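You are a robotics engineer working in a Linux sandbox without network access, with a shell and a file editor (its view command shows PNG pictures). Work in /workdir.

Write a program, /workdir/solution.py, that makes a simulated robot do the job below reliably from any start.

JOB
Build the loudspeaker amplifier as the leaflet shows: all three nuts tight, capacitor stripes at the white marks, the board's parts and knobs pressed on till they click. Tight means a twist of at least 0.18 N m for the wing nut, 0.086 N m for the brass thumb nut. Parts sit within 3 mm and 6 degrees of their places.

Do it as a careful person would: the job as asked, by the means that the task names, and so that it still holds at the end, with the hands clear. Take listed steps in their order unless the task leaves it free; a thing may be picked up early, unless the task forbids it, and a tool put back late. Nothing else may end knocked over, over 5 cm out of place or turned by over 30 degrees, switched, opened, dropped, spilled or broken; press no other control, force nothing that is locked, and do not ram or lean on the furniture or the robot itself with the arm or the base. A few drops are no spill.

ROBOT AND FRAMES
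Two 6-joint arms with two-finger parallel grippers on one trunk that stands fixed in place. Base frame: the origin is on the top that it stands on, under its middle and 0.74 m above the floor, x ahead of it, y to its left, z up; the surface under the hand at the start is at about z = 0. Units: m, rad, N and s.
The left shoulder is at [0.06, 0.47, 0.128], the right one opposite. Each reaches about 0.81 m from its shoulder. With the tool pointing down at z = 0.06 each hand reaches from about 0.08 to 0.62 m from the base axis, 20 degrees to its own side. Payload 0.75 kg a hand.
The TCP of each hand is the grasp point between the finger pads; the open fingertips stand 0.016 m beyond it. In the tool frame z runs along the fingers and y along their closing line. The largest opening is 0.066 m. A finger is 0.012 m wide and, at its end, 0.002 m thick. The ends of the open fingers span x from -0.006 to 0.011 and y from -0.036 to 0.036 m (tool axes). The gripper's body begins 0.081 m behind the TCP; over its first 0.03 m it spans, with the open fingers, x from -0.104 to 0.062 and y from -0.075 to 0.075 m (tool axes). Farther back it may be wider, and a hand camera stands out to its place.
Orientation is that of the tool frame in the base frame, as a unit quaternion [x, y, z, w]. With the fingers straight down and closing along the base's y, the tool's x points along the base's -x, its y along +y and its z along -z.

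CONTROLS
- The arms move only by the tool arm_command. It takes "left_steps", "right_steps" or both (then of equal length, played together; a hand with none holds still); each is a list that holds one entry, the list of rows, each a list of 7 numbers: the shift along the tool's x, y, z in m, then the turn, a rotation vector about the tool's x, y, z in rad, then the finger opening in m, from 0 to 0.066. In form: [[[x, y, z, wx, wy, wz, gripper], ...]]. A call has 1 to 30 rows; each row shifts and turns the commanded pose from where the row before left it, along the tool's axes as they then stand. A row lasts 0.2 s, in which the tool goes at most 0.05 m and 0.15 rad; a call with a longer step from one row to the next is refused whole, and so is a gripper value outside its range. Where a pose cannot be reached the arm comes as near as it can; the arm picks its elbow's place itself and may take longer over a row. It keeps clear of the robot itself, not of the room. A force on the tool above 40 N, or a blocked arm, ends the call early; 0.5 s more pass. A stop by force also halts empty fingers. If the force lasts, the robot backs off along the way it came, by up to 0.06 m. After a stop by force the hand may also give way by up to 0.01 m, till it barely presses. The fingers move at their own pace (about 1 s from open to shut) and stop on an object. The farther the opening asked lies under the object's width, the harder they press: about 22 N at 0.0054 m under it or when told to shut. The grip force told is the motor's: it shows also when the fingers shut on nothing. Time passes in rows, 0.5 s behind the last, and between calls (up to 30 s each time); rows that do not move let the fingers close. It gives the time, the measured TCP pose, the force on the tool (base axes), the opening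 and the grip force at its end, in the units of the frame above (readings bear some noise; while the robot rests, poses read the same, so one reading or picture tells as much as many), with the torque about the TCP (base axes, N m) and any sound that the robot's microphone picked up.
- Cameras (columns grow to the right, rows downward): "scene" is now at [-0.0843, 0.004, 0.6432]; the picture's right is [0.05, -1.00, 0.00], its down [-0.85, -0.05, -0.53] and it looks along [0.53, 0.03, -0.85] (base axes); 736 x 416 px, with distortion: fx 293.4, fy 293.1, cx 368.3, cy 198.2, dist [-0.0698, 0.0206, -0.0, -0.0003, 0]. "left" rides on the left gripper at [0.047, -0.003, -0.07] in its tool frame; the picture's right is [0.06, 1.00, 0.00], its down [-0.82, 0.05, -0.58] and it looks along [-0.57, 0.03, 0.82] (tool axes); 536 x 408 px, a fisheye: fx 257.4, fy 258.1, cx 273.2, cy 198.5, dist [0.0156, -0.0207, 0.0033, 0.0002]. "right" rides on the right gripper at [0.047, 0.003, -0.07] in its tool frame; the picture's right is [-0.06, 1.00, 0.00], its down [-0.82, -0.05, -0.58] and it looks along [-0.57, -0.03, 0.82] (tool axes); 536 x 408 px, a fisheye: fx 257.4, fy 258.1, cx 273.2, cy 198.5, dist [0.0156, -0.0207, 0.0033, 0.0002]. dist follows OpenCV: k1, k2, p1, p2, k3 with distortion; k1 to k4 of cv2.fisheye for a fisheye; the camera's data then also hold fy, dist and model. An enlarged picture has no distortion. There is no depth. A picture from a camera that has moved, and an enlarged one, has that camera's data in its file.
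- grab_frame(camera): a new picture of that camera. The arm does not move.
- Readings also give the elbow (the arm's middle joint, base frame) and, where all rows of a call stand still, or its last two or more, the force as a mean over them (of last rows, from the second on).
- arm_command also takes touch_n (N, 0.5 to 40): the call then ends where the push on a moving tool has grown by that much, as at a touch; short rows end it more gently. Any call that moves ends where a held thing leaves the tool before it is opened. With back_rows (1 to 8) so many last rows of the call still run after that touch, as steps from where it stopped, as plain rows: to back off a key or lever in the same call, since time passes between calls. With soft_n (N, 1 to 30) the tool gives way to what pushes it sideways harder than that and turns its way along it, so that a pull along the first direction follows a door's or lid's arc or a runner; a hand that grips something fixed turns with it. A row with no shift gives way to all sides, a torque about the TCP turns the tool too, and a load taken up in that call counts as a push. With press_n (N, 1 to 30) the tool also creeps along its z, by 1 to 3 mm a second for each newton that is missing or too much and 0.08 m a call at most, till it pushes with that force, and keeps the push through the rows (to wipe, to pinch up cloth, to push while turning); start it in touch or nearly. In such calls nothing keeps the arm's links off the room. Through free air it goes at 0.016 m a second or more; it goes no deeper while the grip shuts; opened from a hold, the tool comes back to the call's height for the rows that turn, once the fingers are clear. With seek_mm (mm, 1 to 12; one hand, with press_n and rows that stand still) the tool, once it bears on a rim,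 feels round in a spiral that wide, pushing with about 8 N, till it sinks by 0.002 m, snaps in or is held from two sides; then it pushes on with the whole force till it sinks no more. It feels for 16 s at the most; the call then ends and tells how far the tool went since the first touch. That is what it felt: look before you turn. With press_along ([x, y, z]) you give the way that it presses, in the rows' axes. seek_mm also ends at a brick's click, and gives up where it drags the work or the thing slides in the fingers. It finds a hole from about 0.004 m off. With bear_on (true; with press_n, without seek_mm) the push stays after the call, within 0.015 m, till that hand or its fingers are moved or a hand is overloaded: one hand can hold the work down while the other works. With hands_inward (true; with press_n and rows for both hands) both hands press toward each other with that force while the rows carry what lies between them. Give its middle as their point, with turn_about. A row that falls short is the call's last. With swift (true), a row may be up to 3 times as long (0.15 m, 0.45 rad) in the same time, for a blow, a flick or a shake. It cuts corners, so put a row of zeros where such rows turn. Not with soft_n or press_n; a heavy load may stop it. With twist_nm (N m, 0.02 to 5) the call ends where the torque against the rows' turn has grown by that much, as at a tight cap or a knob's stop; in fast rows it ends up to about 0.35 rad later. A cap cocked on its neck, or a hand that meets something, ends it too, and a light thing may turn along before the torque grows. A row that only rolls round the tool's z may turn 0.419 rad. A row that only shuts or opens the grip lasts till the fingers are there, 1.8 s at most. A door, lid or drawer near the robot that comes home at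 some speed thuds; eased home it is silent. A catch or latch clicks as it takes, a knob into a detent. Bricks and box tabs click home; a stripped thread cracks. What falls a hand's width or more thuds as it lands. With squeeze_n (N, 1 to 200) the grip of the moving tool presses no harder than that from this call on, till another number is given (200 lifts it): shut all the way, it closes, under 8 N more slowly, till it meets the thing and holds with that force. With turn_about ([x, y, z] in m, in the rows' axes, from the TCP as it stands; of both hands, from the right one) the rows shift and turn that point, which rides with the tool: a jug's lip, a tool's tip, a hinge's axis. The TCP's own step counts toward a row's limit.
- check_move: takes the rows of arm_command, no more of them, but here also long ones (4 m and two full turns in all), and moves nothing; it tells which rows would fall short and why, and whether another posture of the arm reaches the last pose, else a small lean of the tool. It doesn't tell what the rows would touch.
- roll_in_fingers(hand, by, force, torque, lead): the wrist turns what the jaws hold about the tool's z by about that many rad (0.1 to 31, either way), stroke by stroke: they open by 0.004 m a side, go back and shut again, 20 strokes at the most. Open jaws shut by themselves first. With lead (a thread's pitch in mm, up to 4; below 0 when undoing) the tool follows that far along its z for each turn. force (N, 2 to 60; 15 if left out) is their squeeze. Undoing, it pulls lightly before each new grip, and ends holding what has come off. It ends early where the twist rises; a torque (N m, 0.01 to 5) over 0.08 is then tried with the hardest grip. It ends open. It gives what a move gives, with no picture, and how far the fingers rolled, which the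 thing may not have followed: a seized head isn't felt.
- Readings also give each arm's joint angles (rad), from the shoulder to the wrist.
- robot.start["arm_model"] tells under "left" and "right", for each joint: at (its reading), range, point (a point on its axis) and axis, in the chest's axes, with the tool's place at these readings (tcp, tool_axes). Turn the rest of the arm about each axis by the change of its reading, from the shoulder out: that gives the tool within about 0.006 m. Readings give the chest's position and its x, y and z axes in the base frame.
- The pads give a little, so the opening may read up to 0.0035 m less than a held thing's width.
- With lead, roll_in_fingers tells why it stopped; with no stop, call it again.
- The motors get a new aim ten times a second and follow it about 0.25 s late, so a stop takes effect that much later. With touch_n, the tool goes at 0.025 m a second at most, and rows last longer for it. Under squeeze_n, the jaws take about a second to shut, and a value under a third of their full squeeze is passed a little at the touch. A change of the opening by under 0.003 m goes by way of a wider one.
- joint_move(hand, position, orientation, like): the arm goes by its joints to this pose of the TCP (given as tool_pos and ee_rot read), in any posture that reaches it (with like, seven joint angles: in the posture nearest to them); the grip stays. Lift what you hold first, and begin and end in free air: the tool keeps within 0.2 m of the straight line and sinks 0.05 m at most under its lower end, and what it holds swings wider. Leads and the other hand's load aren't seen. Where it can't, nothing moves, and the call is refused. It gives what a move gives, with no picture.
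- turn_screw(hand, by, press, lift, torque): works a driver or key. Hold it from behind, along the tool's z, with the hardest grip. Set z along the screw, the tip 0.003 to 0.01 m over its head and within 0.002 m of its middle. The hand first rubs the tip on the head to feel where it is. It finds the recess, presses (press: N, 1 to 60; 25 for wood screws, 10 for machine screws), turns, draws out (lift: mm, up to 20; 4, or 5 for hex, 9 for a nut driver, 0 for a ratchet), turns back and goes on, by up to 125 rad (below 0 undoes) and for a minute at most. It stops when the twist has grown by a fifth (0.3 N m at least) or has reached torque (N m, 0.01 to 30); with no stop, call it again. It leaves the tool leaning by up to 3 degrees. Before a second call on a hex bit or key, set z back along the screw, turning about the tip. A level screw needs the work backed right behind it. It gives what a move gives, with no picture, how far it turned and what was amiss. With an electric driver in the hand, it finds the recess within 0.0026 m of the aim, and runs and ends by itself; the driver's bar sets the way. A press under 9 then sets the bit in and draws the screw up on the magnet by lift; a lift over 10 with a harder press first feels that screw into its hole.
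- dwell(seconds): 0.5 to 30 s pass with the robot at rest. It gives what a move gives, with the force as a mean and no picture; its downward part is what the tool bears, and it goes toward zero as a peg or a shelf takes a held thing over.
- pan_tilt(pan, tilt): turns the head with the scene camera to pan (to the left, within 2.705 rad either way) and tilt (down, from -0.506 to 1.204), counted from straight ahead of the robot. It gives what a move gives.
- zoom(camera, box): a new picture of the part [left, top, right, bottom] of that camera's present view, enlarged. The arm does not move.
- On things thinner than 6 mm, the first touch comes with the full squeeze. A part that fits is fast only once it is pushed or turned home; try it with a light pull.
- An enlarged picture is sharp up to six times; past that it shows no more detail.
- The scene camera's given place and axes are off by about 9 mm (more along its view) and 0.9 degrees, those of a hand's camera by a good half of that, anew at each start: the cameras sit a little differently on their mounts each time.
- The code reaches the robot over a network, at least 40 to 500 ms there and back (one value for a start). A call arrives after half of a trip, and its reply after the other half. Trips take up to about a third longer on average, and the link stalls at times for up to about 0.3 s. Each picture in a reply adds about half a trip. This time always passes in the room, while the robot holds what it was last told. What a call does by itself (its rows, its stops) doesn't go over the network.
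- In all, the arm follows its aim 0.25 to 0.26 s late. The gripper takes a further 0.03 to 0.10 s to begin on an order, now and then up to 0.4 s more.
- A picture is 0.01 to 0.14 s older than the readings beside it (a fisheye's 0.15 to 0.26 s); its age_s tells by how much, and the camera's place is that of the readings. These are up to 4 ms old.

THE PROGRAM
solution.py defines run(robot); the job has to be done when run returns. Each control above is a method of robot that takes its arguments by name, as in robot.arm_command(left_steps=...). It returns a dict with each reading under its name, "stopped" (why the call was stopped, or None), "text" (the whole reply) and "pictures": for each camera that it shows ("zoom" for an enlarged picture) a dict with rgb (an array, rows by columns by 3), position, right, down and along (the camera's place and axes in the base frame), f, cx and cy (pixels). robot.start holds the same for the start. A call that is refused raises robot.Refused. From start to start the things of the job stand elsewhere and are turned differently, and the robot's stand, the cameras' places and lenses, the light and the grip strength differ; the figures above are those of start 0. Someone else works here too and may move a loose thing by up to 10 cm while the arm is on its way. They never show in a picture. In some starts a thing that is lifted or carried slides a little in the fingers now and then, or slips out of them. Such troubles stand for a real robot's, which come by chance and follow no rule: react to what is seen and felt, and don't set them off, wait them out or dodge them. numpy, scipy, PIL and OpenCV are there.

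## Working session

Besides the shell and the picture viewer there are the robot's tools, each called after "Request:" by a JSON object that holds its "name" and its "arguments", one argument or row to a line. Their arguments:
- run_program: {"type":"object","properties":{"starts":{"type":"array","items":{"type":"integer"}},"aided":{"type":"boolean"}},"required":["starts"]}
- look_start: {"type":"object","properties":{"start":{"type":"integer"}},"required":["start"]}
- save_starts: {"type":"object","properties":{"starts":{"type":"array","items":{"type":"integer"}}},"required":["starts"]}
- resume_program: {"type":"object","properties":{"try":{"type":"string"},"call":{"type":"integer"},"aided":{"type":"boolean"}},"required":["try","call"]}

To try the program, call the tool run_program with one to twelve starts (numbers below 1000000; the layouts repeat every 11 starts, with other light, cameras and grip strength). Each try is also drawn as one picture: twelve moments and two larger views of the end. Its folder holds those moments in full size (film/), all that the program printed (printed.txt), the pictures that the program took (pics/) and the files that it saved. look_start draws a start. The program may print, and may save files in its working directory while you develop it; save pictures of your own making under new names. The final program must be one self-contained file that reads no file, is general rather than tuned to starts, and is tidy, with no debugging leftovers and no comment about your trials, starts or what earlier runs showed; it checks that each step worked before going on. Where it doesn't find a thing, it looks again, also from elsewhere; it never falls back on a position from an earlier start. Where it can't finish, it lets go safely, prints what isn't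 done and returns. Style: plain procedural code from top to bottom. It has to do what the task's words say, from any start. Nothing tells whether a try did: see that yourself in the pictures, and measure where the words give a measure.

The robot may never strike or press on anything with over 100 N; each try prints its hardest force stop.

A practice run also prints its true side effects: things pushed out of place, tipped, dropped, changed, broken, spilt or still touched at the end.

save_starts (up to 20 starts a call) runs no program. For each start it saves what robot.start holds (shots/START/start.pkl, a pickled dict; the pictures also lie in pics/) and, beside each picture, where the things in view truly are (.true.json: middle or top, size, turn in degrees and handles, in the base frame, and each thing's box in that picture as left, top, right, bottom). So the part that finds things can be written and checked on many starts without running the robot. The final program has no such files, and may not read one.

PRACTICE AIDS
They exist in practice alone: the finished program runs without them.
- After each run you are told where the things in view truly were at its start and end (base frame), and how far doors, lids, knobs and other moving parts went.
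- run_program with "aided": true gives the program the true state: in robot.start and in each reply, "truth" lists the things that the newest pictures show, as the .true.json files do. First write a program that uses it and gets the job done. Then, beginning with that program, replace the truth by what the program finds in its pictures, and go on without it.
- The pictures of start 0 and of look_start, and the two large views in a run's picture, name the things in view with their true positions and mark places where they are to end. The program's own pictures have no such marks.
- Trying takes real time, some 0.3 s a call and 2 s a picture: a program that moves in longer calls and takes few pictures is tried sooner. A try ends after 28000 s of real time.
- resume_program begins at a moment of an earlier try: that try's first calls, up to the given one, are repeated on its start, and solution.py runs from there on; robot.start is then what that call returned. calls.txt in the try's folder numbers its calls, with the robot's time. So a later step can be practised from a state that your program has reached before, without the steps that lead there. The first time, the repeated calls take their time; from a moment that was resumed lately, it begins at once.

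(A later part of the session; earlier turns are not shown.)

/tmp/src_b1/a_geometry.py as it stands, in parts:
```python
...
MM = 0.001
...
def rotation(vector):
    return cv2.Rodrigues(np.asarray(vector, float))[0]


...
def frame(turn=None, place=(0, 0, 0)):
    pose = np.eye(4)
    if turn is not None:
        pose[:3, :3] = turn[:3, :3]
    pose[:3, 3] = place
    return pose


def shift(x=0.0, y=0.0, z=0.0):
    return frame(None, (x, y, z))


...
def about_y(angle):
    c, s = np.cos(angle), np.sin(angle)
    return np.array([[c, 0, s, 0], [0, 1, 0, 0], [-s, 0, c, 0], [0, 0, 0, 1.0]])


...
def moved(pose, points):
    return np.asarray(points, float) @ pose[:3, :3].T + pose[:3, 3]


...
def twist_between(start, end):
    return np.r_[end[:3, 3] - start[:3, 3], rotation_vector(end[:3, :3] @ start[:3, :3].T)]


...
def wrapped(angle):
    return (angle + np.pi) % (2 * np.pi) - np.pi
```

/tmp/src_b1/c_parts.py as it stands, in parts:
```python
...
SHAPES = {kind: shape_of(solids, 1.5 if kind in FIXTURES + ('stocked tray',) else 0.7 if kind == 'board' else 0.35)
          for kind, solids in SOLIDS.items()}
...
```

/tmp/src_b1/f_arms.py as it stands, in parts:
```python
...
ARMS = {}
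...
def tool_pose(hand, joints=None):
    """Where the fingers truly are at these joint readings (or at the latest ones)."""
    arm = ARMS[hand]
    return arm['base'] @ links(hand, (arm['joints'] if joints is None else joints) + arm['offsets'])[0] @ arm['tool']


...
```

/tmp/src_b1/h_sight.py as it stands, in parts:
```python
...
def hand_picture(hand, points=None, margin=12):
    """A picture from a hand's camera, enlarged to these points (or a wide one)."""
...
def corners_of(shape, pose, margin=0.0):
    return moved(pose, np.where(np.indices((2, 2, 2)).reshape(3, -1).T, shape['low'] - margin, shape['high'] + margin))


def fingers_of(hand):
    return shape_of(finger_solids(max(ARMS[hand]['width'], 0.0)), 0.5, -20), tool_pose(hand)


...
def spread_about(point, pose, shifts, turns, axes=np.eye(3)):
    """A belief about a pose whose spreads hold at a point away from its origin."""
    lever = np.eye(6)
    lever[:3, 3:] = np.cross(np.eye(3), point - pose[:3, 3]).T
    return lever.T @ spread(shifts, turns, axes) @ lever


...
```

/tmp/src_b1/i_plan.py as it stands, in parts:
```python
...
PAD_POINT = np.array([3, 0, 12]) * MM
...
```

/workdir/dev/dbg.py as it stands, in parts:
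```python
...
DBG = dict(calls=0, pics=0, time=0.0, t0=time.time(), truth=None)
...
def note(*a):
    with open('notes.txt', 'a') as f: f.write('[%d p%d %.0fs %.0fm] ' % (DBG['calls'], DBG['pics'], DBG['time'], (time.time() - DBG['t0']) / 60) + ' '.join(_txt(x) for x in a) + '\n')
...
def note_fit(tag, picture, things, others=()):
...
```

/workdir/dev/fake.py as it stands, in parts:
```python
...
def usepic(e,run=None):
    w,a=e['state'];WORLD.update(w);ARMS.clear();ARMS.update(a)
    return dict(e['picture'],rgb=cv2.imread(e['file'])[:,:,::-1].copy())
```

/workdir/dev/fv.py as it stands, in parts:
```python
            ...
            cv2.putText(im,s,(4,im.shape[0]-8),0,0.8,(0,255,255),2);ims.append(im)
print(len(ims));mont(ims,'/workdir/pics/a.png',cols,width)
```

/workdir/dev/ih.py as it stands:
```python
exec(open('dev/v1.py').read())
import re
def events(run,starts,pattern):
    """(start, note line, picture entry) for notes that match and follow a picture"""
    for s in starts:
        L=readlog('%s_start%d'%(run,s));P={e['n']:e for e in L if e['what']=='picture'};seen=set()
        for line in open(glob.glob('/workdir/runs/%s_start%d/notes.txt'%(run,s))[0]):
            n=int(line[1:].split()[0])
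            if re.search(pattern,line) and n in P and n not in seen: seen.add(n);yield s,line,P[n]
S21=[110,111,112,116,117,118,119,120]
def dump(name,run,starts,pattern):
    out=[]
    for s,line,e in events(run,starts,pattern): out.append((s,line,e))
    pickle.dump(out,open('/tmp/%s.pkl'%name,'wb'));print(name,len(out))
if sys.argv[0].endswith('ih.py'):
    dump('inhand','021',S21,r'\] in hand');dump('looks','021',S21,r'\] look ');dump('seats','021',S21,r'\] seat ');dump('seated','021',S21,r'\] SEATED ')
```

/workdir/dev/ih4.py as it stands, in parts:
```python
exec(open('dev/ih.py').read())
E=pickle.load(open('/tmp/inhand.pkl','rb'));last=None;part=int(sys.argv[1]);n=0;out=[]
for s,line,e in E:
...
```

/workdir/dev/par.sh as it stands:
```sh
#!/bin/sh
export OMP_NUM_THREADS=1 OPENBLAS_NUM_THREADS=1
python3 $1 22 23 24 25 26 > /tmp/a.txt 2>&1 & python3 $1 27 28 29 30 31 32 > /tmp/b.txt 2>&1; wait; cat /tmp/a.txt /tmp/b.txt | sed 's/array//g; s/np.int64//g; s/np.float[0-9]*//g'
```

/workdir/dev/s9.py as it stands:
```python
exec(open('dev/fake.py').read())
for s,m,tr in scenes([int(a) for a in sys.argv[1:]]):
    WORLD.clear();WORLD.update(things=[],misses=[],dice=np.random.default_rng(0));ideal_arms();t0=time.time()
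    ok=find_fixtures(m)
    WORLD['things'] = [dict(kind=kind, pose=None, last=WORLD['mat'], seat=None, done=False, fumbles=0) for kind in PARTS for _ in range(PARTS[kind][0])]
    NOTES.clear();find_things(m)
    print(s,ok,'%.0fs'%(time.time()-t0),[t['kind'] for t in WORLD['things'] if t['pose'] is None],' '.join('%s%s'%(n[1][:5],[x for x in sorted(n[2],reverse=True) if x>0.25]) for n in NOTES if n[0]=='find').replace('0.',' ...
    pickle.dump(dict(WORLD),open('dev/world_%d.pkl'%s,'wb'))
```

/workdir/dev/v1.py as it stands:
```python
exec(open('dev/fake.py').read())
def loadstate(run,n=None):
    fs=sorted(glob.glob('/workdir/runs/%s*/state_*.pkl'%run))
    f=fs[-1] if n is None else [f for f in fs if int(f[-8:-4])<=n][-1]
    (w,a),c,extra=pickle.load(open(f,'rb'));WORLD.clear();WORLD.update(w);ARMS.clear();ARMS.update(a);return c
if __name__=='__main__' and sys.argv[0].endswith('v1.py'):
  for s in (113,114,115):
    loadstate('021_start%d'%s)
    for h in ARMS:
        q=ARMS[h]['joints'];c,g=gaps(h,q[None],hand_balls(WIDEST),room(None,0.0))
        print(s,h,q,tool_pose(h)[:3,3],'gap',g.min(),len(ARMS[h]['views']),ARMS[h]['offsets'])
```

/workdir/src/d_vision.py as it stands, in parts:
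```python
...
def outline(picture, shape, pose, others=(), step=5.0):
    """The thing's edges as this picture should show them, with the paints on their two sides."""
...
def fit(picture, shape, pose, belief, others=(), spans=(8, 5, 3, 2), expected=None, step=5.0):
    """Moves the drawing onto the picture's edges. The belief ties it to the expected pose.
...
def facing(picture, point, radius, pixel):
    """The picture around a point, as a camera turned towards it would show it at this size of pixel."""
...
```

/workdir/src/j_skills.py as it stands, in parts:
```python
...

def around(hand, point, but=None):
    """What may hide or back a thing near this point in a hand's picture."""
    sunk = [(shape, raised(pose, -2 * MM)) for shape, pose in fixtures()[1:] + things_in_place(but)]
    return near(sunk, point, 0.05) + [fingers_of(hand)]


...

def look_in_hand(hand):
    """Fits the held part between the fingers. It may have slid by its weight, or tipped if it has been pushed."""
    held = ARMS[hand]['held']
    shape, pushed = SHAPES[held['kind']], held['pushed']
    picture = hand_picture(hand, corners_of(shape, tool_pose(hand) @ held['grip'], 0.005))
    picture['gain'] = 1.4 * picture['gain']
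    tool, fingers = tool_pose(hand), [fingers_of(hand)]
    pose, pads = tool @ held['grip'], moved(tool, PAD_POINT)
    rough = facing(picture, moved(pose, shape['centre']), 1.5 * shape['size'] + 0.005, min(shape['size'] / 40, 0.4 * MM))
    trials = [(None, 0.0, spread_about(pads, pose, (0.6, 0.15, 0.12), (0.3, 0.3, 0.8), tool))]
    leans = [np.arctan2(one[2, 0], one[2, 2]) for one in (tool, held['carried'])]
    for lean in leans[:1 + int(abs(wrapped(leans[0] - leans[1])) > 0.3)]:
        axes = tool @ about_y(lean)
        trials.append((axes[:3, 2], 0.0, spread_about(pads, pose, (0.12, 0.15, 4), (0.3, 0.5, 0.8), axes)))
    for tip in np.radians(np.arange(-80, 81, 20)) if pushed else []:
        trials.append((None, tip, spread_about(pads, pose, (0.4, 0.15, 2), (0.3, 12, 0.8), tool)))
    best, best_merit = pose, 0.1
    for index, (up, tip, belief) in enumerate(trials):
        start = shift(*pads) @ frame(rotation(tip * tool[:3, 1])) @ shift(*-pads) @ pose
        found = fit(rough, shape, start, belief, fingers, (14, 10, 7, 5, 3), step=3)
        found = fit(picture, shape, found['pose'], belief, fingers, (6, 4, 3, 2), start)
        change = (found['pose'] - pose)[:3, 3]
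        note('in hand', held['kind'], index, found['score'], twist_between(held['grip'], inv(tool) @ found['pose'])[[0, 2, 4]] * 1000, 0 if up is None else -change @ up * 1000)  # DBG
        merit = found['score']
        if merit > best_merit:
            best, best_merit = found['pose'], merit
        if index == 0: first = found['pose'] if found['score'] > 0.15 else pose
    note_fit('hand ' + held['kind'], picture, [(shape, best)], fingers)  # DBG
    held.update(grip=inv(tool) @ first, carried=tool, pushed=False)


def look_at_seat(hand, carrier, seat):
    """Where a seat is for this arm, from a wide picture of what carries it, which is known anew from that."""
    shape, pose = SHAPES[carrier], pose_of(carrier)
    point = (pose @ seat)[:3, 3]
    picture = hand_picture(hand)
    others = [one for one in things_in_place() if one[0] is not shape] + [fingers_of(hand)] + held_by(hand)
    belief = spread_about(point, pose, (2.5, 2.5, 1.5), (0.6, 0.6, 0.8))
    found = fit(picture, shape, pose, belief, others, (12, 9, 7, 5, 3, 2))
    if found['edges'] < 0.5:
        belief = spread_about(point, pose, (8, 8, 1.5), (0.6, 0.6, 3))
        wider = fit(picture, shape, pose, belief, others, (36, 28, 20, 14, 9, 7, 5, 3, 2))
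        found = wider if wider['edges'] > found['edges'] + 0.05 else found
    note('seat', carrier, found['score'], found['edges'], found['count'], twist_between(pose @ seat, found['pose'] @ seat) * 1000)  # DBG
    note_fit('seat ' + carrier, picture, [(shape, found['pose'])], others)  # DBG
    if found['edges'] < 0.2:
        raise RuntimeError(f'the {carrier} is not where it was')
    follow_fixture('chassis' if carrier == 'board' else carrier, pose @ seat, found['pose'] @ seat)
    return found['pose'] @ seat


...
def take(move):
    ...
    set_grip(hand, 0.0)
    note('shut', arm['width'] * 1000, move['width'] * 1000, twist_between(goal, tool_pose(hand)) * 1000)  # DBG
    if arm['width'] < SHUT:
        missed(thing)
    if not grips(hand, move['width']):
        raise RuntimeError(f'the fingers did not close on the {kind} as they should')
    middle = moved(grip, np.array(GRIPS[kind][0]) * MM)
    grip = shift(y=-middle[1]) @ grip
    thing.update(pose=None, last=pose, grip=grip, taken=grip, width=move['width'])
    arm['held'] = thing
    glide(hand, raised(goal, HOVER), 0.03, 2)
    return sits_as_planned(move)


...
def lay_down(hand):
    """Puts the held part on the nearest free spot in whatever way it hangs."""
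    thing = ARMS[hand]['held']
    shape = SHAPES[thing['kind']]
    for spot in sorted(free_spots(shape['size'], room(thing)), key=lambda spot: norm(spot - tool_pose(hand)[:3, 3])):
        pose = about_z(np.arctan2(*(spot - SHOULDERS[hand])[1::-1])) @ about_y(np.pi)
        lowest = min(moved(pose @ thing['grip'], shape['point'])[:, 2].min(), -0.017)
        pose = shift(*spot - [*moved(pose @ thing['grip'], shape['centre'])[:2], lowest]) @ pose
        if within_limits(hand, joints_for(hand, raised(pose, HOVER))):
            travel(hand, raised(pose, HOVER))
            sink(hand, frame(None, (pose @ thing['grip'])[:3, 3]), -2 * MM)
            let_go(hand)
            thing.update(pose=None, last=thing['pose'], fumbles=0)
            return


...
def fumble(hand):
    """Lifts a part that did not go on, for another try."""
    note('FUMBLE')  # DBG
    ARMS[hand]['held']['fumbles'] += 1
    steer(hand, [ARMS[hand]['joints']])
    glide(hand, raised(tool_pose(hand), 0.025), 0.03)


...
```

```bash
cd /workdir && python3 - <<'E'
import pickle,numpy as np
np.set_printoptions(precision=1,suppress=True)
O=sum([pickle.load(open('/tmp/ih5_%d.pkl'%p,'rb')) for p in (0,1)],[])
for o in sorted(O,key=lambda o:(o['k']>0,o['pushed'])):
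    N=o['N'];dx=N[0][2][0]
    if (o['k']==0 and (abs(dx)>1.6 or N[0][1]<0.2)) or (o['k']>0 and not o['pushed'] and (abs(dx)>0.4 or N[0][1]<0.17 or N[1][1]>N[0][1]+0.12)) or o['pushed']:
        b=max(N[1:],key=lambda x:x[1]); b2=max([x for x in N[1:] if x[3]],key=lambda x:x[1])
        print(o['s'],o['n'],o['kind'],'k%d'%o['k'],'P'*o['pushed'],'tilt %.0f still %.2f dx %.1f | slide %.2f sunk %.1f'%(o['tilt'],N[0][1],dx,b2[1],b2[3]),('| tip %.2f %s'%(b[1],b[2])) if b is not b2 else '')
E
```

```text
110 484 spacer k0  tilt -12 still 0.17 dx 2.3 | slide 0.26 sunk 2.7 
110 588 thumb nut k0  tilt 1 still 0.27 dx -1.7 | slide 0.28 sunk -2.6 
110 1380 black knob k0  tilt -9 still 0.47 dx -1.7 | slide 0.49 sunk -2.0 
119 216 wing nut k0  tilt -2 still 0.17 dx -0.8 | slide 0.19 sunk -1.7 
119 383 spacer k0  tilt -3 still 0.06 dx -1.4 | slide 0.06 sunk -0.0 
119 1115 fuse k0  tilt 40 still 0.46 dx 1.8 | slide 0.44 sunk -4.0 
119 1172 red knob k0  tilt -8 still 0.23 dx -1.8 | slide 0.37 sunk -2.3 
111 166 wing nut k0  tilt -1 still 0.18 dx -2.5 | slide 0.28 sunk -4.6 
111 186 wing nut k0  tilt -1 still 0.25 dx -1.6 | slide 0.33 sunk -3.0 
111 855 fuse k0  tilt 39 still 0.39 dx 2.9 | slide 0.16 sunk -11.0 
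111 937 fuse k0  tilt 10 still 0.19 dx 0.1 | slide 0.21 sunk 0.0 
111 998 fuse k0  tilt 17 still 0.20 dx -1.8 | slide 0.24 sunk -5.5 
111 1063 fuse k0  tilt 9 still 0.22 dx -1.8 | slide 0.24 sunk -3.5 
111 1116 fuse k0  tilt 0 still 0.25 dx -2.9 | slide 0.16 sunk -4.1 
111 1474 fuse k0  tilt 1 still 0.22 dx -2.8 | slide 0.17 sunk -4.2 
116 455 spacer k0  tilt -0 still 0.44 dx 2.1 | slide 0.35 sunk 3.1 
116 512 spacer k0  tilt -5 still 0.04 dx -1.9 | slide 0.03 sunk -3.9 
116 590 spacer k0  tilt -49 still 0.15 dx -1.1 | slide 0.14 sunk -1.0 
116 618 spacer k0  tilt -0 still 0.16 dx -1.2 | slide 0.20 sunk -1.5 
116 648 spacer k0  tilt -2 still 0.11 dx 1.7 | slide 0.16 sunk 2.5 
116 704 spacer k0  tilt -2 still 0.12 dx 1.1 | slide 0.20 sunk 1.6 
116 756 spacer k0  tilt -2 still 0.18 dx 1.1 | slide 0.21 sunk 1.6 
116 780 spacer k0  tilt 0 still 0.14 dx 1.5 | slide 0.18 sunk 2.4 
116 804 spacer k0  tilt -1 still 0.19 dx 1.0 | slide 0.24 sunk 1.5 
116 830 spacer k0  tilt -1 still 0.18 dx 0.4 | slide 0.19 sunk 0.5 
116 884 spacer k0  tilt -1 still 0.16 dx -0.1 | slide 0.16 sunk -0.1 
118 350 spacer k0  tilt -2 still 0.41 dx 1.6 | slide 0.40 sunk 2.4 
118 981 fuse k0  tilt -9 still 0.14 dx -0.4 | slide 0.28 sunk -0.7 
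118 1265 fuse k0  tilt 45 still 0.52 dx 2.0 | slide 0.49 sunk -2.8 
118 1346 fuse k0  tilt -5 still 0.17 dx 0.6 | slide 0.18 sunk 0.8 
120 1144 fuse k0  tilt 6 still 0.22 dx -2.8 | slide 0.15 sunk -4.4 
120 1203 fuse k0  tilt 7 still 0.26 dx -2.8 | slide 0.18 sunk -4.4 
120 1262 fuse k0  tilt 11 still 0.14 dx -0.0 | slide 0.22 sunk -0.5 
120 1325 fuse k0  tilt 17 still 0.21 dx -1.8 | slide 0.21 sunk -4.7 
120 1387 fuse k0  tilt 6 still 0.26 dx -3.2 | slide 0.16 sunk -4.8 
120 1447 fuse k0  tilt 12 still 0.15 dx -0.0 | slide 0.20 sunk -0.7 
120 1511 fuse k0  tilt 13 still 0.15 dx 0.3 | slide 0.16 sunk 0.5 
110 86 pad k1  tilt 1 still 0.71 dx 0.1 | slide 0.83 sunk -1.1 
110 486 spacer k1  tilt -9 still 0.16 dx 0.1 | slide 0.16 sunk 0.1 
110 532 spacer k1  tilt 35 still 0.29 dx 0.0 | slide 0.50 sunk 2.8 
112 116 transformer k1  tilt -1 still 0.04 dx 3.4 | slide 0.32 sunk 8.2 
112 118 transformer k2  tilt -0 still 0.04 dx 4.8 | slide 0.28 sunk 8.4 
117 459 board k1  tilt 0 still 0.35 dx 0.9 | slide 0.52 sunk 3.7 
117 906 fuse k1  tilt 4 still 0.47 dx 0.0 | slide 0.60 sunk 0.2 
119 197 wing nut k1  tilt 0 still 0.05 dx -1.9 | slide 0.06 sunk -5.8 
119 385 spacer k1  tilt -18 still 0.15 dx 2.9 | slide 0.50 sunk 4.7 
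119 387 spacer k2  tilt -35 still 0.15 dx 2.9 | slide 0.59 sunk 4.7 
119 389 spacer k3  tilt -10 still 0.16 dx 0.1 | slide 0.17 sunk 0.2 
111 939 fuse k1  tilt -0 still 0.17 dx -0.1 | slide 0.18 sunk -0.1 
111 1001 fuse k1  tilt -6 still 0.13 dx 2.2 | slide 0.14 sunk 0.0 
116 514 spacer k1  tilt -0 still 0.03 dx -1.4 | slide 0.02 sunk -4.4 
116 592 spacer k1  tilt 40 still 0.41 dx -1.2 | slide 0.49 sunk 3.9 
116 620 spacer k1  tilt -0 still 0.15 dx 0.1 | slide 0.19 sunk -0.2 
116 650 spacer k1  tilt 0 still 0.05 dx 0.9 | slide 0.20 sunk 2.7 
116 706 spacer k1  tilt 0 still 0.22 dx 1.0 | slide 0.34 sunk 1.6 
116 758 spacer k1  tilt 1 still 0.14 dx -0.0 | slide 0.14 sunk 0.0 
116 782 spacer k1  tilt 2 still 0.19 dx 1.5 | slide 0.25 sunk 2.5 
118 146 disc k1  tilt 1 still 0.46 dx 0.5 | slide 0.49 sunk -0.0 
118 917 fuse k1  tilt -9 still 0.57 dx 0.5 | slide 0.57 sunk -0.0 
120 86 pad k1  tilt -0 still 0.31 dx -0.1 | slide 0.85 sunk -2.3 
120 935 capacitor k1  tilt -5 still 0.21 dx 1.1 | slide 0.51 sunk 2.6 
120 1449 fuse k1  tilt -0 still 0.17 dx 2.5 | slide 0.20 sunk -0.2 
120 1468 fuse k3  tilt -14 still 0.17 dx 0.0 | slide 0.19 sunk -2.6 
111 957 fuse k2 P tilt -0 still 0.21 dx -0.1 | slide 0.22 sunk -0.1 | tip 0.47 [   6.    -4.5 1591.7]
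111 977 fuse k3 P tilt 1 still 0.28 dx -0.2 | slide 0.29 sunk -0.2 | tip 0.41 [   5.8   -4.5 1630.8]
111 1020 fuse k2 P tilt -6 still 0.17 dx -0.1 | slide 0.18 sunk -0.1 | tip 0.41 [  6.6  -3.8 970.2]
111 1042 fuse k3 P tilt -7 still 0.29 dx -0.1 | slide 0.29 sunk -0.0 | tip 0.37 [   -5.5    -4.9 -1486.4]
111 1138 fuse k2 P tilt -11 still 0.20 dx 0.1 | slide 0.20 sunk 0.2 | tip 0.72 [   -6.8    -2.5 -1411.3]
111 1155 fuse k3 P tilt -13 still 0.22 dx 0.0 | slide 0.22 sunk 0.0 | tip 0.70 [   -7.1    -2.1 -1393. ]
111 1315 fuse k3 P tilt -3 still 0.61 dx 0.1 | slide 0.61 sunk -0.1 | tip 0.61 [ 0.1 -0.1  6.2]
111 1333 fuse k4 P tilt -4 still 0.50 dx -0.1 | slide 0.51 sunk -0.2 | tip 0.51 [ 0.2 -0.6 -9.2]
111 1376 fuse k2 P tilt 0 still 0.24 dx 0.0 | slide 0.23 sunk -0.0 | tip 0.65 [   -6.5    -3.4 -1590.4]
111 1393 fuse k3 P tilt 1 still 0.26 dx -0.1 | slide 0.26 sunk 0.2 | tip 0.66 [   -5.8    -4.4 -1518.7]
111 1434 fuse k2 P tilt -0 still 0.25 dx -0.2 | slide 0.25 sunk -0.1 | tip 0.62 [   -5.8    -4.2 -1523.8]
111 1452 fuse k3 P tilt 0 still 0.29 dx -0.0 | slide 0.28 sunk 0.0 | tip 0.60 [   -5.2    -4.9 -1470.9]
118 939 fuse k3 P tilt -14 still 0.43 dx 0.1 | slide 0.59 sunk -0.5 
118 958 fuse k4 P tilt -21 still 0.32 dx -0.1 | slide 0.33 sunk -0.0 | tip 0.50 [ 1.1 -0.9 89.7]
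118 1004 fuse k2 P tilt -9 still 0.26 dx -0.1 | slide 0.33 sunk 0.3 | tip 0.62 [   -7.7    -2.6 -1394.1]
118 1021 fuse k3 P tilt -5 still 0.20 dx 0.2 | slide 0.27 sunk 0.3 | tip 0.52 [   -7.9    -1.9 -1353.7]
118 1067 fuse k2 P tilt -9 still 0.33 dx 0.5 | slide 0.32 sunk 0.6 | tip 0.65 [   -8.6    -1.2 -1518.6]
118 1085 fuse k3 P tilt -9 still 0.30 dx 0.0 | slide 0.30 sunk 0.2 | tip 0.50 [   -7.5    -3.2 -1442.1]
118 1159 fuse k2 P tilt -51 still 0.58 dx -0.3 | slide 0.62 sunk -0.4 | tip 0.69 [  0.9  -2.3 112.4]
118 1175 fuse k3 P tilt -51 still 0.46 dx -0.4 | slide 0.57 sunk -0.5 | tip 0.68 [ 0.3 -1.4 44.4]
118 1191 fuse k4 P tilt -51 still 0.46 dx 0.0 | slide 0.52 sunk -0.1 | tip 0.68 [ 0.7 -1.3 47.3]
118 1208 fuse k5 P tilt -51 still 0.33 dx -0.6 | slide 0.48 sunk -0.7 | tip 0.60 [  1.8  -3.9 260.6]
118 1308 fuse k2 P tilt -8 still 0.51 dx -0.7 | slide 0.50 sunk -1.0 | tip 0.57 [  0.6  -2.5 -45.9]
118 1325 fuse k3 P tilt -10 still 0.45 dx 0.2 | slide 0.45 sunk -0.0 | tip 0.47 [ 0.6 -0.8 -5.2]
118 1365 fuse k2 P tilt -11 still 0.39 dx 0.7 | slide 0.39 sunk 0.4 | tip 0.73 [   -8.6    -0.6 -1468.6]
118 1385 fuse k3 P tilt -10 still 0.27 dx -0.1 | slide 0.29 sunk 0.0 | tip 0.62 [   -8.9    -1.  -1433.1]
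120 1101 fuse k2 P tilt -3 still 0.58 dx 0.1 | slide 0.61 sunk 0.1 | tip 0.62 [-0.   0.3 23.2]
120 1121 fuse k3 P tilt -4 still 0.45 dx 0.0 | slide 0.45 sunk -0.1 | tip 0.45 [ 0.1 -0.1  6.5]
120 1164 fuse k2 P tilt -14 still 0.19 dx 0.1 | slide 0.19 sunk 0.1 | tip 0.62 [   -5.8    -4.6 -1450.3]
120 1182 fuse k3 P tilt -14 still 0.21 dx -0.0 | slide 0.21 sunk -0.0 | tip 0.64 [   -6.4    -3.9 -1433.9]
120 1222 fuse k2 P tilt -15 still 0.24 dx -0.3 | slide 0.24 sunk -0.2 | tip 0.55 [   -4.7    -6.3 -1520.1]
120 1241 fuse k3 P tilt -14 still 0.23 dx 0.2 | slide 0.27 sunk 0.1 | tip 0.60 [   -5.2    -5.4 -1552.8]
120 1281 fuse k2 P tilt 1 still 0.23 dx -0.4 | slide 0.24 sunk -0.3 | tip 0.59 [   -5.7    -4.9 -1479.3]
120 1301 fuse k4 P tilt -12 still 0.22 dx -0.1 | slide 0.27 sunk -0.1 | tip 0.63 [   -5.8    -4.4 -1475.1]
120 1344 fuse k2 P tilt -15 still 0.28 dx -0.5 | slide 0.29 sunk -0.7 | tip 0.61 [   -5.1    -6.7 -1543.3]
120 1364 fuse k3 P tilt -15 still 0.24 dx -0.0 | slide 0.24 sunk -0.0 | tip 0.51 [   -5.1    -6.  -1591.4]
120 1409 fuse k2 P tilt -15 still 0.18 dx -0.1 | slide 0.25 sunk -0.1 | tip 0.60 [   -5.5    -4.9 -1434. ]
120 1426 fuse k3 P tilt -17 still 0.20 dx 0.0 | slide 0.21 sunk 0.1 | tip 0.62 [   -5.8    -4.2 -1409. ]
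120 1466 fuse k2 P tilt 0 still 0.17 dx -0.3 | slide 0.17 sunk -3.9 | tip 0.66 [   -8.7    -4.2 -1468.3]
120 1487 fuse k4 P tilt -14 still 0.20 dx -2.5 | slide 0.18 sunk -2.7 | tip 0.65 [   -8.4    -4.2 -1390.6]
120 1533 fuse k2 P tilt 0 still 0.20 dx -0.4 | slide 0.23 sunk -0.4 | tip 0.57 [   -5.8    -4.8 -1455.5]
```

```bash
cd /workdir && python3 - <<'E'
s=open('src/j_skills.py').read()
a=s.index('def look_in_hand(hand):');b=s.index('def look_at_seat(')
new='''def look_in_hand(hand):
    """Fits the held part between the fingers: as it was, slid down by its weight, or tipped over between the pads."""
    held = ARMS[hand]['held']
    shape = SHAPES[held['kind']]
    picture = hand_picture(hand, corners_of(shape, tool_pose(hand) @ held['grip'], 0.005))
    picture['gain'] = 1.4 * picture['gain']
    tool, fingers = tool_pose(hand), [fingers_of(hand)]
    pose, pads = tool @ held['grip'], moved(tool, PAD_POINT)
    rough = facing(picture, moved(pose, shape['centre']), 1.5 * shape['size'] + 0.005, min(shape['size'] / 40, 0.4 * MM))
    leans = [np.arctan2(one[2, 0], one[2, 2]) for one in (tool, held['carried'])]
    trials = [('still', 0.0, tool, (0.6, 0.15, 0.12), 0.3)]
    trials += [('slid', 0.0, tool @ about_y(lean), (0.12, 0.15, 4), 0.5) for lean in leans[:1 + int(abs(wrapped(leans[0] - leans[1])) > 0.3)]]
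    trials += [('tipped', tip, tool, (0.6, 0.15, 2), 12) for tip in np.radians(np.arange(-80, 81, 20))]
    best, best_merit = pose, 0.1
    for way, tip, axes, shifts, pitch in trials:
        if way == 'tipped' and best_merit > 0.3 and tip != 0 or way == 'tipped' and best_merit > 0.3 and held['doubt'] < PUSHED:
            continue
        belief = spread_about(pads, pose, shifts, (0.3, pitch, 0.8), axes)
        start = shift(*pads) @ frame(rotation(tip * tool[:3, 1])) @ shift(*-pads) @ pose
        found = fit(rough, shape, start, belief, fingers, (14, 10, 7, 5, 3), step=3)
        found = fit(picture, shape, found['pose'], belief, fingers, (6, 4, 3, 2), start)
        across, _, up = (found['pose'] - pose)[:3, 3] @ axes[:3, :3]
        if way == 'still':
            merit = found['score'] * np.exp(-0.1 * (across / held['doubt']) ** 2)
        elif held['doubt'] >= PUSHED or way == 'slid' and up < 0:
            merit = found['score'] * 0.8 - 0.02
        else:
            merit = found['score'] * 0.8 - (0.1 if way == 'slid' else 0.16)
        if merit > best_merit:
            best, best_merit = found['pose'], merit
        if way != 'tipped' or best is found['pose']: note('in hand', held['kind'], way, found['score'], twist_between(held['grip'], inv(tool) @ found['pose'])[[0, 2, 4]] * 1000, 'CHOSEN' * (best is found['pose']))  # DBG
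    note_fit('hand ' + held['kind'], picture, [(shape, best)], fingers)  # DBG
    held.update(grip=inv(tool) @ best, carried=tool, doubt=LOOKED_AT if best is not pose else held['doubt'])


'''
s=s[:a]+new+s[b:]
s=s.replace("        if way == 'tipped' and best_merit > 0.3 and tip != 0 or way == 'tipped' and best_merit > 0.3 and held['doubt'] < PUSHED:\n","        if way == 'tipped' and best_merit > 0.3 and (tip or held['doubt'] < PUSHED):\n")
s=s.replace("def around(hand, point","# How far a held part may be from where it is thought to be.\nLOOKED_AT, JUST_TAKEN, PUSHED = 0.4 * MM, 1.2 * MM, 2 * MM\n\n\ndef around(hand, point",1)
s=s.replace("thing.update(pose=None, last=pose, grip=grip, taken=grip, width=move['width'])","thing.update(pose=None, last=pose, grip=grip, width=move['width'], carried=goal, doubt=JUST_TAKEN)")
s=s.replace("    ARMS[hand]['held']['fumbles'] += 1\n","    thing = ARMS[hand]['held']\n    thing.update(fumbles=thing['fumbles'] + 1, doubt=PUSHED)\n")
open('src/j_skills.py','w').write(s)
E
cat > dev/ih5.py <<'E'
exec(open('dev/ih.py').read())
np.set_printoptions(precision=1,suppress=True)
E=pickle.load(open('/tmp/inhand.pkl','rb'));last=None;part=int(sys.argv[1]);out=[];t0=time.time();n=0
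for s,line,e in E:
    if S21.index(s)%2!=part: continue
    pic=usepic(e);h=e['tag'];held=ARMS[h]['held'];kind=held['kind']
    if kind=='spacer' and e['n']>900 or kind=='fuse' and s in (111,118,120) and e['n']>1150: continue
    key=(s,kind,tuple(held['last'][:3,3].round(5)))
    if last is None or key!=last[0]: mine=dict(held,carried=tool_pose(h),doubt=JUST_TAKEN,grip=held['taken']);k=0;fum=held['fumbles']
    else:
        k+=1
        if held['fumbles']>fum: mine['doubt']=PUSHED
        fum=held['fumbles']
    last=(key,);ARMS[h]['held']=mine;hand_picture=lambda *a:pic;NOTES.clear();pu=mine['doubt']==PUSHED;look_in_hand(h);n+=1
    N=[x for x in NOTES if x[0]=='in hand'];C=[x for x in N if x[-1]]
    if not C or C[-1][2]!='still': print(s,e['n'],kind,'k%d'%k,'P'*pu,'still %.2f %.1f'%(N[0][3],N[0][4][0]),(C[-1][2],'%.2f'%C[-1][3],C[-1][4]) if C else 'NONE')
print(n,(time.time()-t0)/n)
E
export OMP_NUM_THREADS=1 OPENBLAS_NUM_THREADS=1; (python3 dev/ih5.py 0 >/tmp/a.txt & python3 dev/ih5.py 1 > /tmp/b.txt; wait) 2>&1 | tail -5; cat /tmp/a.txt /tmp/b.txt | sed 's/array//'
```

```text
110 484 spacer k0  still 0.17 2.3 ('tipped', '0.49', ([-1.1,  5. , 11.6]))
110 532 spacer k1  still 0.29 0.0 ('slid', '0.50', ([-1.3,  2.4, -7.1]))
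112 116 transformer k1  still 0.04 3.4 ('tipped', '0.51', ([  1.6,   6.6, -17.5]))
117 459 board k1  still 0.35 0.9 ('slid', '0.52', ([ 0.8,  3.7, 38.4]))
119 197 wing nut k1  still 0.05 -1.9 NONE
119 383 spacer k0  still 0.06 -1.4 ('tipped', '0.36', ([1.4, 4.5, 5. ]))
119 971 capacitor k0  still 0.32 -1.5 ('slid', '0.52', ([-0.4, -1.9,  3.2]))
119 1172 red knob k0  still 0.23 -1.8 ('slid', '0.37', ([-0.6, -2.3, -3.3]))
193 0.40285274154781675
111 166 wing nut k0  still 0.18 -2.5 ('slid', '0.28', ([-0.1, -4.6, -3.5]))
111 855 fuse k0  still 0.39 2.9 ('tipped', '0.69', ([ 0.4,  5.4, -8.3]))
111 937 fuse k0  still 0.19 0.1 ('tipped', '0.58', ([  3.5,   1.3, 980.2]))
111 998 fuse k0  still 0.20 -1.8 ('tipped', '0.63', ([  3.1,  -1.1, 974.4]))
111 1063 fuse k0  still 0.22 -1.8 ('tipped', '0.61', ([   5. ,   -5.4, 1587.7]))
111 1116 fuse k0  still 0.25 -2.9 ('tipped', '0.68', ([   -9.2,    -3.6, -1489. ]))
111 1138 fuse k2 P still 0.35 -0.4 ('tipped', '0.72', ([-0.4,  1.1, 85.6]))
116 512 spacer k0  still 0.04 -1.9 ('tipped', '0.39', ([ 1.2,  7.6, 49.5]))
116 648 spacer k0  still 0.11 1.7 ('tipped', '0.41', ([-2.2,  6. ,  7.6]))
116 704 spacer k0  still 0.12 1.1 ('slid', '0.20', ([-0. ,  1.6,  1.7]))
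116 780 spacer k0  still 0.14 1.5 ('slid', '0.18', ([-0. ,  2.4, -0.2]))
118 939 fuse k3 P still 0.43 0.1 ('slid', '0.59', ([ 0.6, -0.6, 63.4]))
118 958 fuse k4 P still 0.35 -0.0 ('slid', '0.50', ([ 0.5, -0.3, 52.4]))
118 981 fuse k0  still 0.14 -0.4 ('tipped', '0.59', ([  -10. ,    -0.5, -1562.5]))
118 1004 fuse k2 P still 0.29 -0.1 ('tipped', '0.64', ([  0.7,   0.4, 148.6]))
118 1045 fuse k0  still 0.23 -1.1 ('tipped', '0.59', ([   -9.8,    -2.2, -1623.5]))
118 1067 fuse k2 P still 0.37 -0.0 ('tipped', '0.66', ([ 0.1,  1. , 89.2]))
120 84 pad k0  still 0.31 -0.3 ('slid', '0.86', ([-0.1, -2.4,  7.5]))
120 935 capacitor k1  still 0.21 1.1 ('slid', '0.51', ([0.2, 2.6, 2. ]))
120 1144 fuse k0  still 0.22 -2.8 ('tipped', '0.63', ([   -8.7,    -5. , -1535.4]))
193 0.4654826352015678
```

```bash
cd /workdir && sed -i "s/trials += \[('slid', 0.0, tool @ about_y(lean), (0.12, 0.15, 4), 0.5)/trials += [('slid', 0.0, tool @ about_y(lean), (held['doubt'] \/ MM \/ 3, 0.15, 4), 0.5)/" src/j_skills.py && grep -n "'slid', 0.0" src/j_skills.py && cat > dev/ih6.py <<'E'
exec(open('dev/ih.py').read())
E=pickle.load(open('/tmp/inhand.pkl','rb'));want=[tuple(map(int,a.split(':'))) for a in sys.argv[1:]];ims=[]
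def note_fit(tag,picture,things,others=()):
    im=np.ascontiguousarray(picture['rgb'][:,:,::-1])
    for (s,T),col in ((things[0],(0,255,0)),((things[0][0],P0),(255,0,255))):
        for p in outline(picture,s,T,others,6)['spot']: cv2.circle(im,tuple(int(v) for v in p*8),9,col,-1,cv2.LINE_AA,3)
    cv2.putText(im,TXT,(4,22),0,0.8,(0,255,255),2);ims.append(cv2.resize(im,(400,400),interpolation=cv2.INTER_AREA))
for s,line,e in E:
    if (s,e['n']) not in want: continue
    pic=usepic(e);h=e['tag'];held=ARMS[h]['held'];ARMS[h]['held']=dict(held,carried=tool_pose(h),doubt=JUST_TAKEN,grip=held['taken']);P0=tool_pose(h)@held['taken']
    TXT='%d:%d'%(s,e['n']);hand_picture=lambda *a:pic;NOTES.clear();look_in_hand(h);print(TXT,[(x[2],round(x[3],2),x[4].round(1).tolist()) for x in NOTES if x[0]=='in hand'])
while len(ims)%3: ims.append(ims[0]*0)
cv2.imwrite('pics/a.png',np.vstack([np.hstack(ims[i:i+3]) for i in range(0,len(ims),3)]))
E
python3 dev/ih6.py 110:484 119:383 116:512 116:648 111:855 111:166
```

```text
41:    trials += [('slid', 0.0, tool @ about_y(lean), (held['doubt'] / MM / 3, 0.15, 4), 0.5) for lean in leans[:1 + int(abs(wrapped(leans[0] - leans[1])) > 0.3)]]
110:484 [('still', 0.17, [2.3, 0.1, 0.1]), ('slid', 0.46, [-0.8, 4.6, 8.3])]
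111:166 [('still', 0.18, [-2.5, -0.1, 0.8]), ('slid', 0.3, [0.2, -5.0, -0.9])]
111:855 [('still', 0.39, [2.9, 0.1, -0.8]), ('slid', 0.48, [2.0, 1.9, -8.1])]
116:512 [('still', 0.04, [-1.9, -0.1, 0.8]), ('slid', 0.03, [-0.5, -3.6, -2.2]), ('tipped', 0.35, [1.3, 7.1, 22.1]), ('tipped', 0.39, [1.2, 7.6, 49.5])]
116:648 [('still', 0.11, [1.7, 0.1, -0.3]), ('slid', 0.36, [-1.9, 5.3, -10.9])]
119:383 [('still', 0.06, [-1.4, -0.0, -0.4]), ('slid', 0.05, [-0.3, -0.0, -0.7]), ('tipped', 0.36, [1.4, 4.5, 5.0])]
```

View /workdir/pics/a.png

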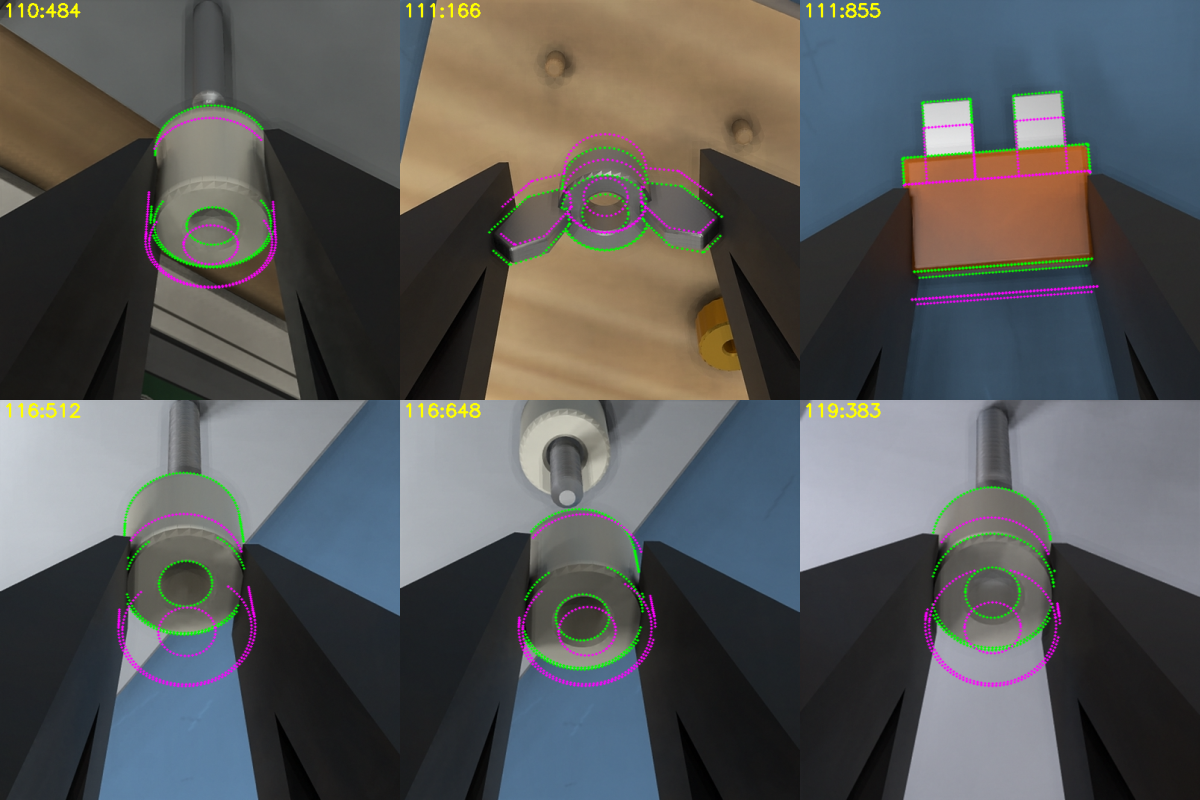

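```bash
cd /workdir && python3 - <<'E'
s=open('src/j_skills.py').read()
s=s.replace("""        if way == 'tipped' and best_merit > 0.3 and (tip or held['doubt'] < PUSHED):
""","""        if way == 'tipped' and best_merit > (0.3 if tip else 0.4 if held['doubt'] < PUSHED else 1):
""")
s=s.replace("for tip in np.radians(np.arange(-80, 81, 20))]","for tip in np.radians([0, -25, 25, -55, 55, -85, 85])]")
open('src/j_skills.py','w').write(s)
E
export OMP_NUM_THREADS=1 OPENBLAS_NUM_THREADS=1; (python3 dev/ih5.py 0 >/tmp/a.txt & python3 dev/ih5.py 1 > /tmp/b.txt; wait) 2>&1 | tail -5; cat /tmp/a.txt /tmp/b.txt | sed 's/array//' | grep -v fuse; grep -c tipped /tmp/a.txt /tmp/b.txt; dev/par.sh dev/s9.py | cut -c1-330
```

```text
110 484 spacer k0  still 0.17 2.3 ('slid', '0.46', ([-0.8,  4.6,  8.3]))
110 532 spacer k1  still 0.29 0.0 ('slid', '0.50', ([-1.3,  2.4, -6.5]))
110 588 thumb nut k0  still 0.27 -1.7 ('slid', '0.41', ([-0.9, -1.5, -2. ]))
112 116 transformer k1  still 0.04 3.4 ('slid', '0.33', ([  0.2,   8.1, -19. ]))
117 459 board k1  still 0.35 0.9 ('slid', '0.52', ([ 0.8,  3.7, 38. ]))
119 197 wing nut k1  still 0.05 -1.9 NONE
119 383 spacer k0  still 0.06 -1.4 NONE
119 385 spacer k1  still 0.15 2.9 ('slid', '0.50', ([1.4, 4.6, 4.5]))
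119 971 capacitor k0  still 0.32 -1.5 ('slid', '0.52', ([-0.4, -1.9,  2.9]))
119 1172 red knob k0  still 0.23 -1.8 ('slid', '0.40', ([-0.8, -1.9, -4. ]))
193 0.3796313846667196
111 166 wing nut k0  still 0.18 -2.5 ('slid', '0.30', ([ 0.2, -5. , -0.9]))
116 512 spacer k0  still 0.04 -1.9 ('tipped', '0.39', ([ 1.2,  7.6, 49.4]))
116 648 spacer k0  still 0.11 1.7 ('slid', '0.36', ([ -1.9,   5.3, -10.9]))
116 704 spacer k0  still 0.12 1.1 ('slid', '0.20', ([-0.1,  1.7,  3.1]))
116 756 spacer k0  still 0.18 1.1 ('slid', '0.39', ([-1.5,  3.7,  2.3]))
116 780 spacer k0  still 0.14 1.5 ('slid', '0.21', ([-0.7,  3.4,  6.1]))
116 804 spacer k0  still 0.19 1.0 ('slid', '0.35', ([-1.3,  3.3, -5.1]))
116 830 spacer k0  still 0.18 0.4 ('slid', '0.27', ([-0.7,  1.5,  3.4]))
116 884 spacer k0  still 0.16 -0.1 ('slid', '0.25', ([-1. ,  1.3,  0. ]))
120 84 pad k0  still 0.31 -0.3 ('slid', '0.86', ([-0.1, -2.4,  7.8]))
120 935 capacitor k1  still 0.21 1.1 ('slid', '0.51', ([0.2, 2.6, 2. ]))
193 0.40781402217291796
/tmp/a.txt:1
/tmp/b.txt:15
22 True 26s [] board[.74] trans[.64] capac[.8,.66] card[.78] fuse[.75] thumb[.71,.6] red k[.85] pad[.87] sink[.71] black[.94,.94,.63,.33] disc[.73] space[.83,.83,.8,.65,.51,.48] wing [.74,.36,.26]
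23 True 29s [] board[.67] trans[.71] capac[.69,.66] card[.77] fuse[.77] thumb[.71,.7] red k[.73] pad[.8] sink[.47,.3] black[.94,.83,.57,.29,.27] disc[.67] space[.78,.78,.71,.69] wing [.78,.78,.33,.26,.26]
24 True 26s [] board[.64] trans[.74] capac[.75,.71] card[.72] fuse[.7] thumb[.72,.67] red k[.82] pad[.87] sink[.64] black[.92,.9,.34] disc[.77] space[.84,.74,.71,.63] wing [.69,.36,.27]
25 True 24s [] board[.78] trans[.78] capac[.65,.58] card[.78] fuse[.66] thumb[.69,.65] red k[.86] pad[.85] sink[.65] black[.92,.9,.53,.37,.27] disc[.68] space[.87,.84,.84,.76] wing [.6,.29,.26]
26 True 29s [] board[.73] trans[.71] capac[.75,.67] card[.75] fuse[.78] thumb[.82,.76] red k[.86] pad[.86] sink[.56,.45,.41] black[.93,.88,.4,.33,.26] disc[.8] space[.87,.85,.83,.79,.5] wing [.75,.75,.32,.28]
27 True 33s [] board[.45] trans[.7] capac[.7,.62] card[.75] fuse[.62] thumb[.77,.76] red k[.84] pad[.89] sink[.6,.32] black[.92,.9,.61,.36,.32] disc[.73] space[.78,.75,.7,.69] wing [.58,.32,.27]
28 True 32s [] board[.7] trans[.76] capac[.69,.69] card[.74] fuse[.62] thumb[.81,.78] red k[.81] pad[.84] sink[.7,.43] black[.93,.91,.54,.27] disc[.78] space[.84,.71,.71,.69] wing [.54,.29,.28]
29 True 31s [] board[.72] trans[.57] capac[.63,.5] card[.65] fuse[.75] thumb[.78,.71] red k[.81] pad[.83] sink[.57] black[.92,.91,.5,.29] disc[.67] space[.81,.79,.76,.6] wing [.57]
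30 True 29s [] board[.7] trans[.74] capac[.69,.63] card[.75] fuse[.46] thumb[.8,.69] red k[.64] pad[.86] sink[.61,.37] black[.94,.72,.6,.32] disc[.76] space[.78,.64,.61,.6] wing [.73,.31]
31 True 30s [] board[.68] trans[.77] capac[.58,.53] card[.76] fuse[.83] thumb[.71,.7] red k[.85] pad[.8] sink[.72] black[.9,.84,.53,.38,.35] disc[.58] space[.78,.75,.7,.65,.3] wing [.55,.32,.26]
32 True 28s [] board[.76] trans[.73] capac[.6,.55] card[.72] fuse[.72] thumb[.68,.61] red k[.82] pad[.83] sink[.54,.5,.33] black[.91,.91,.53,.35,.32,.26] disc[.73] space[.83,.81,.81,.78] wing [.55]
```

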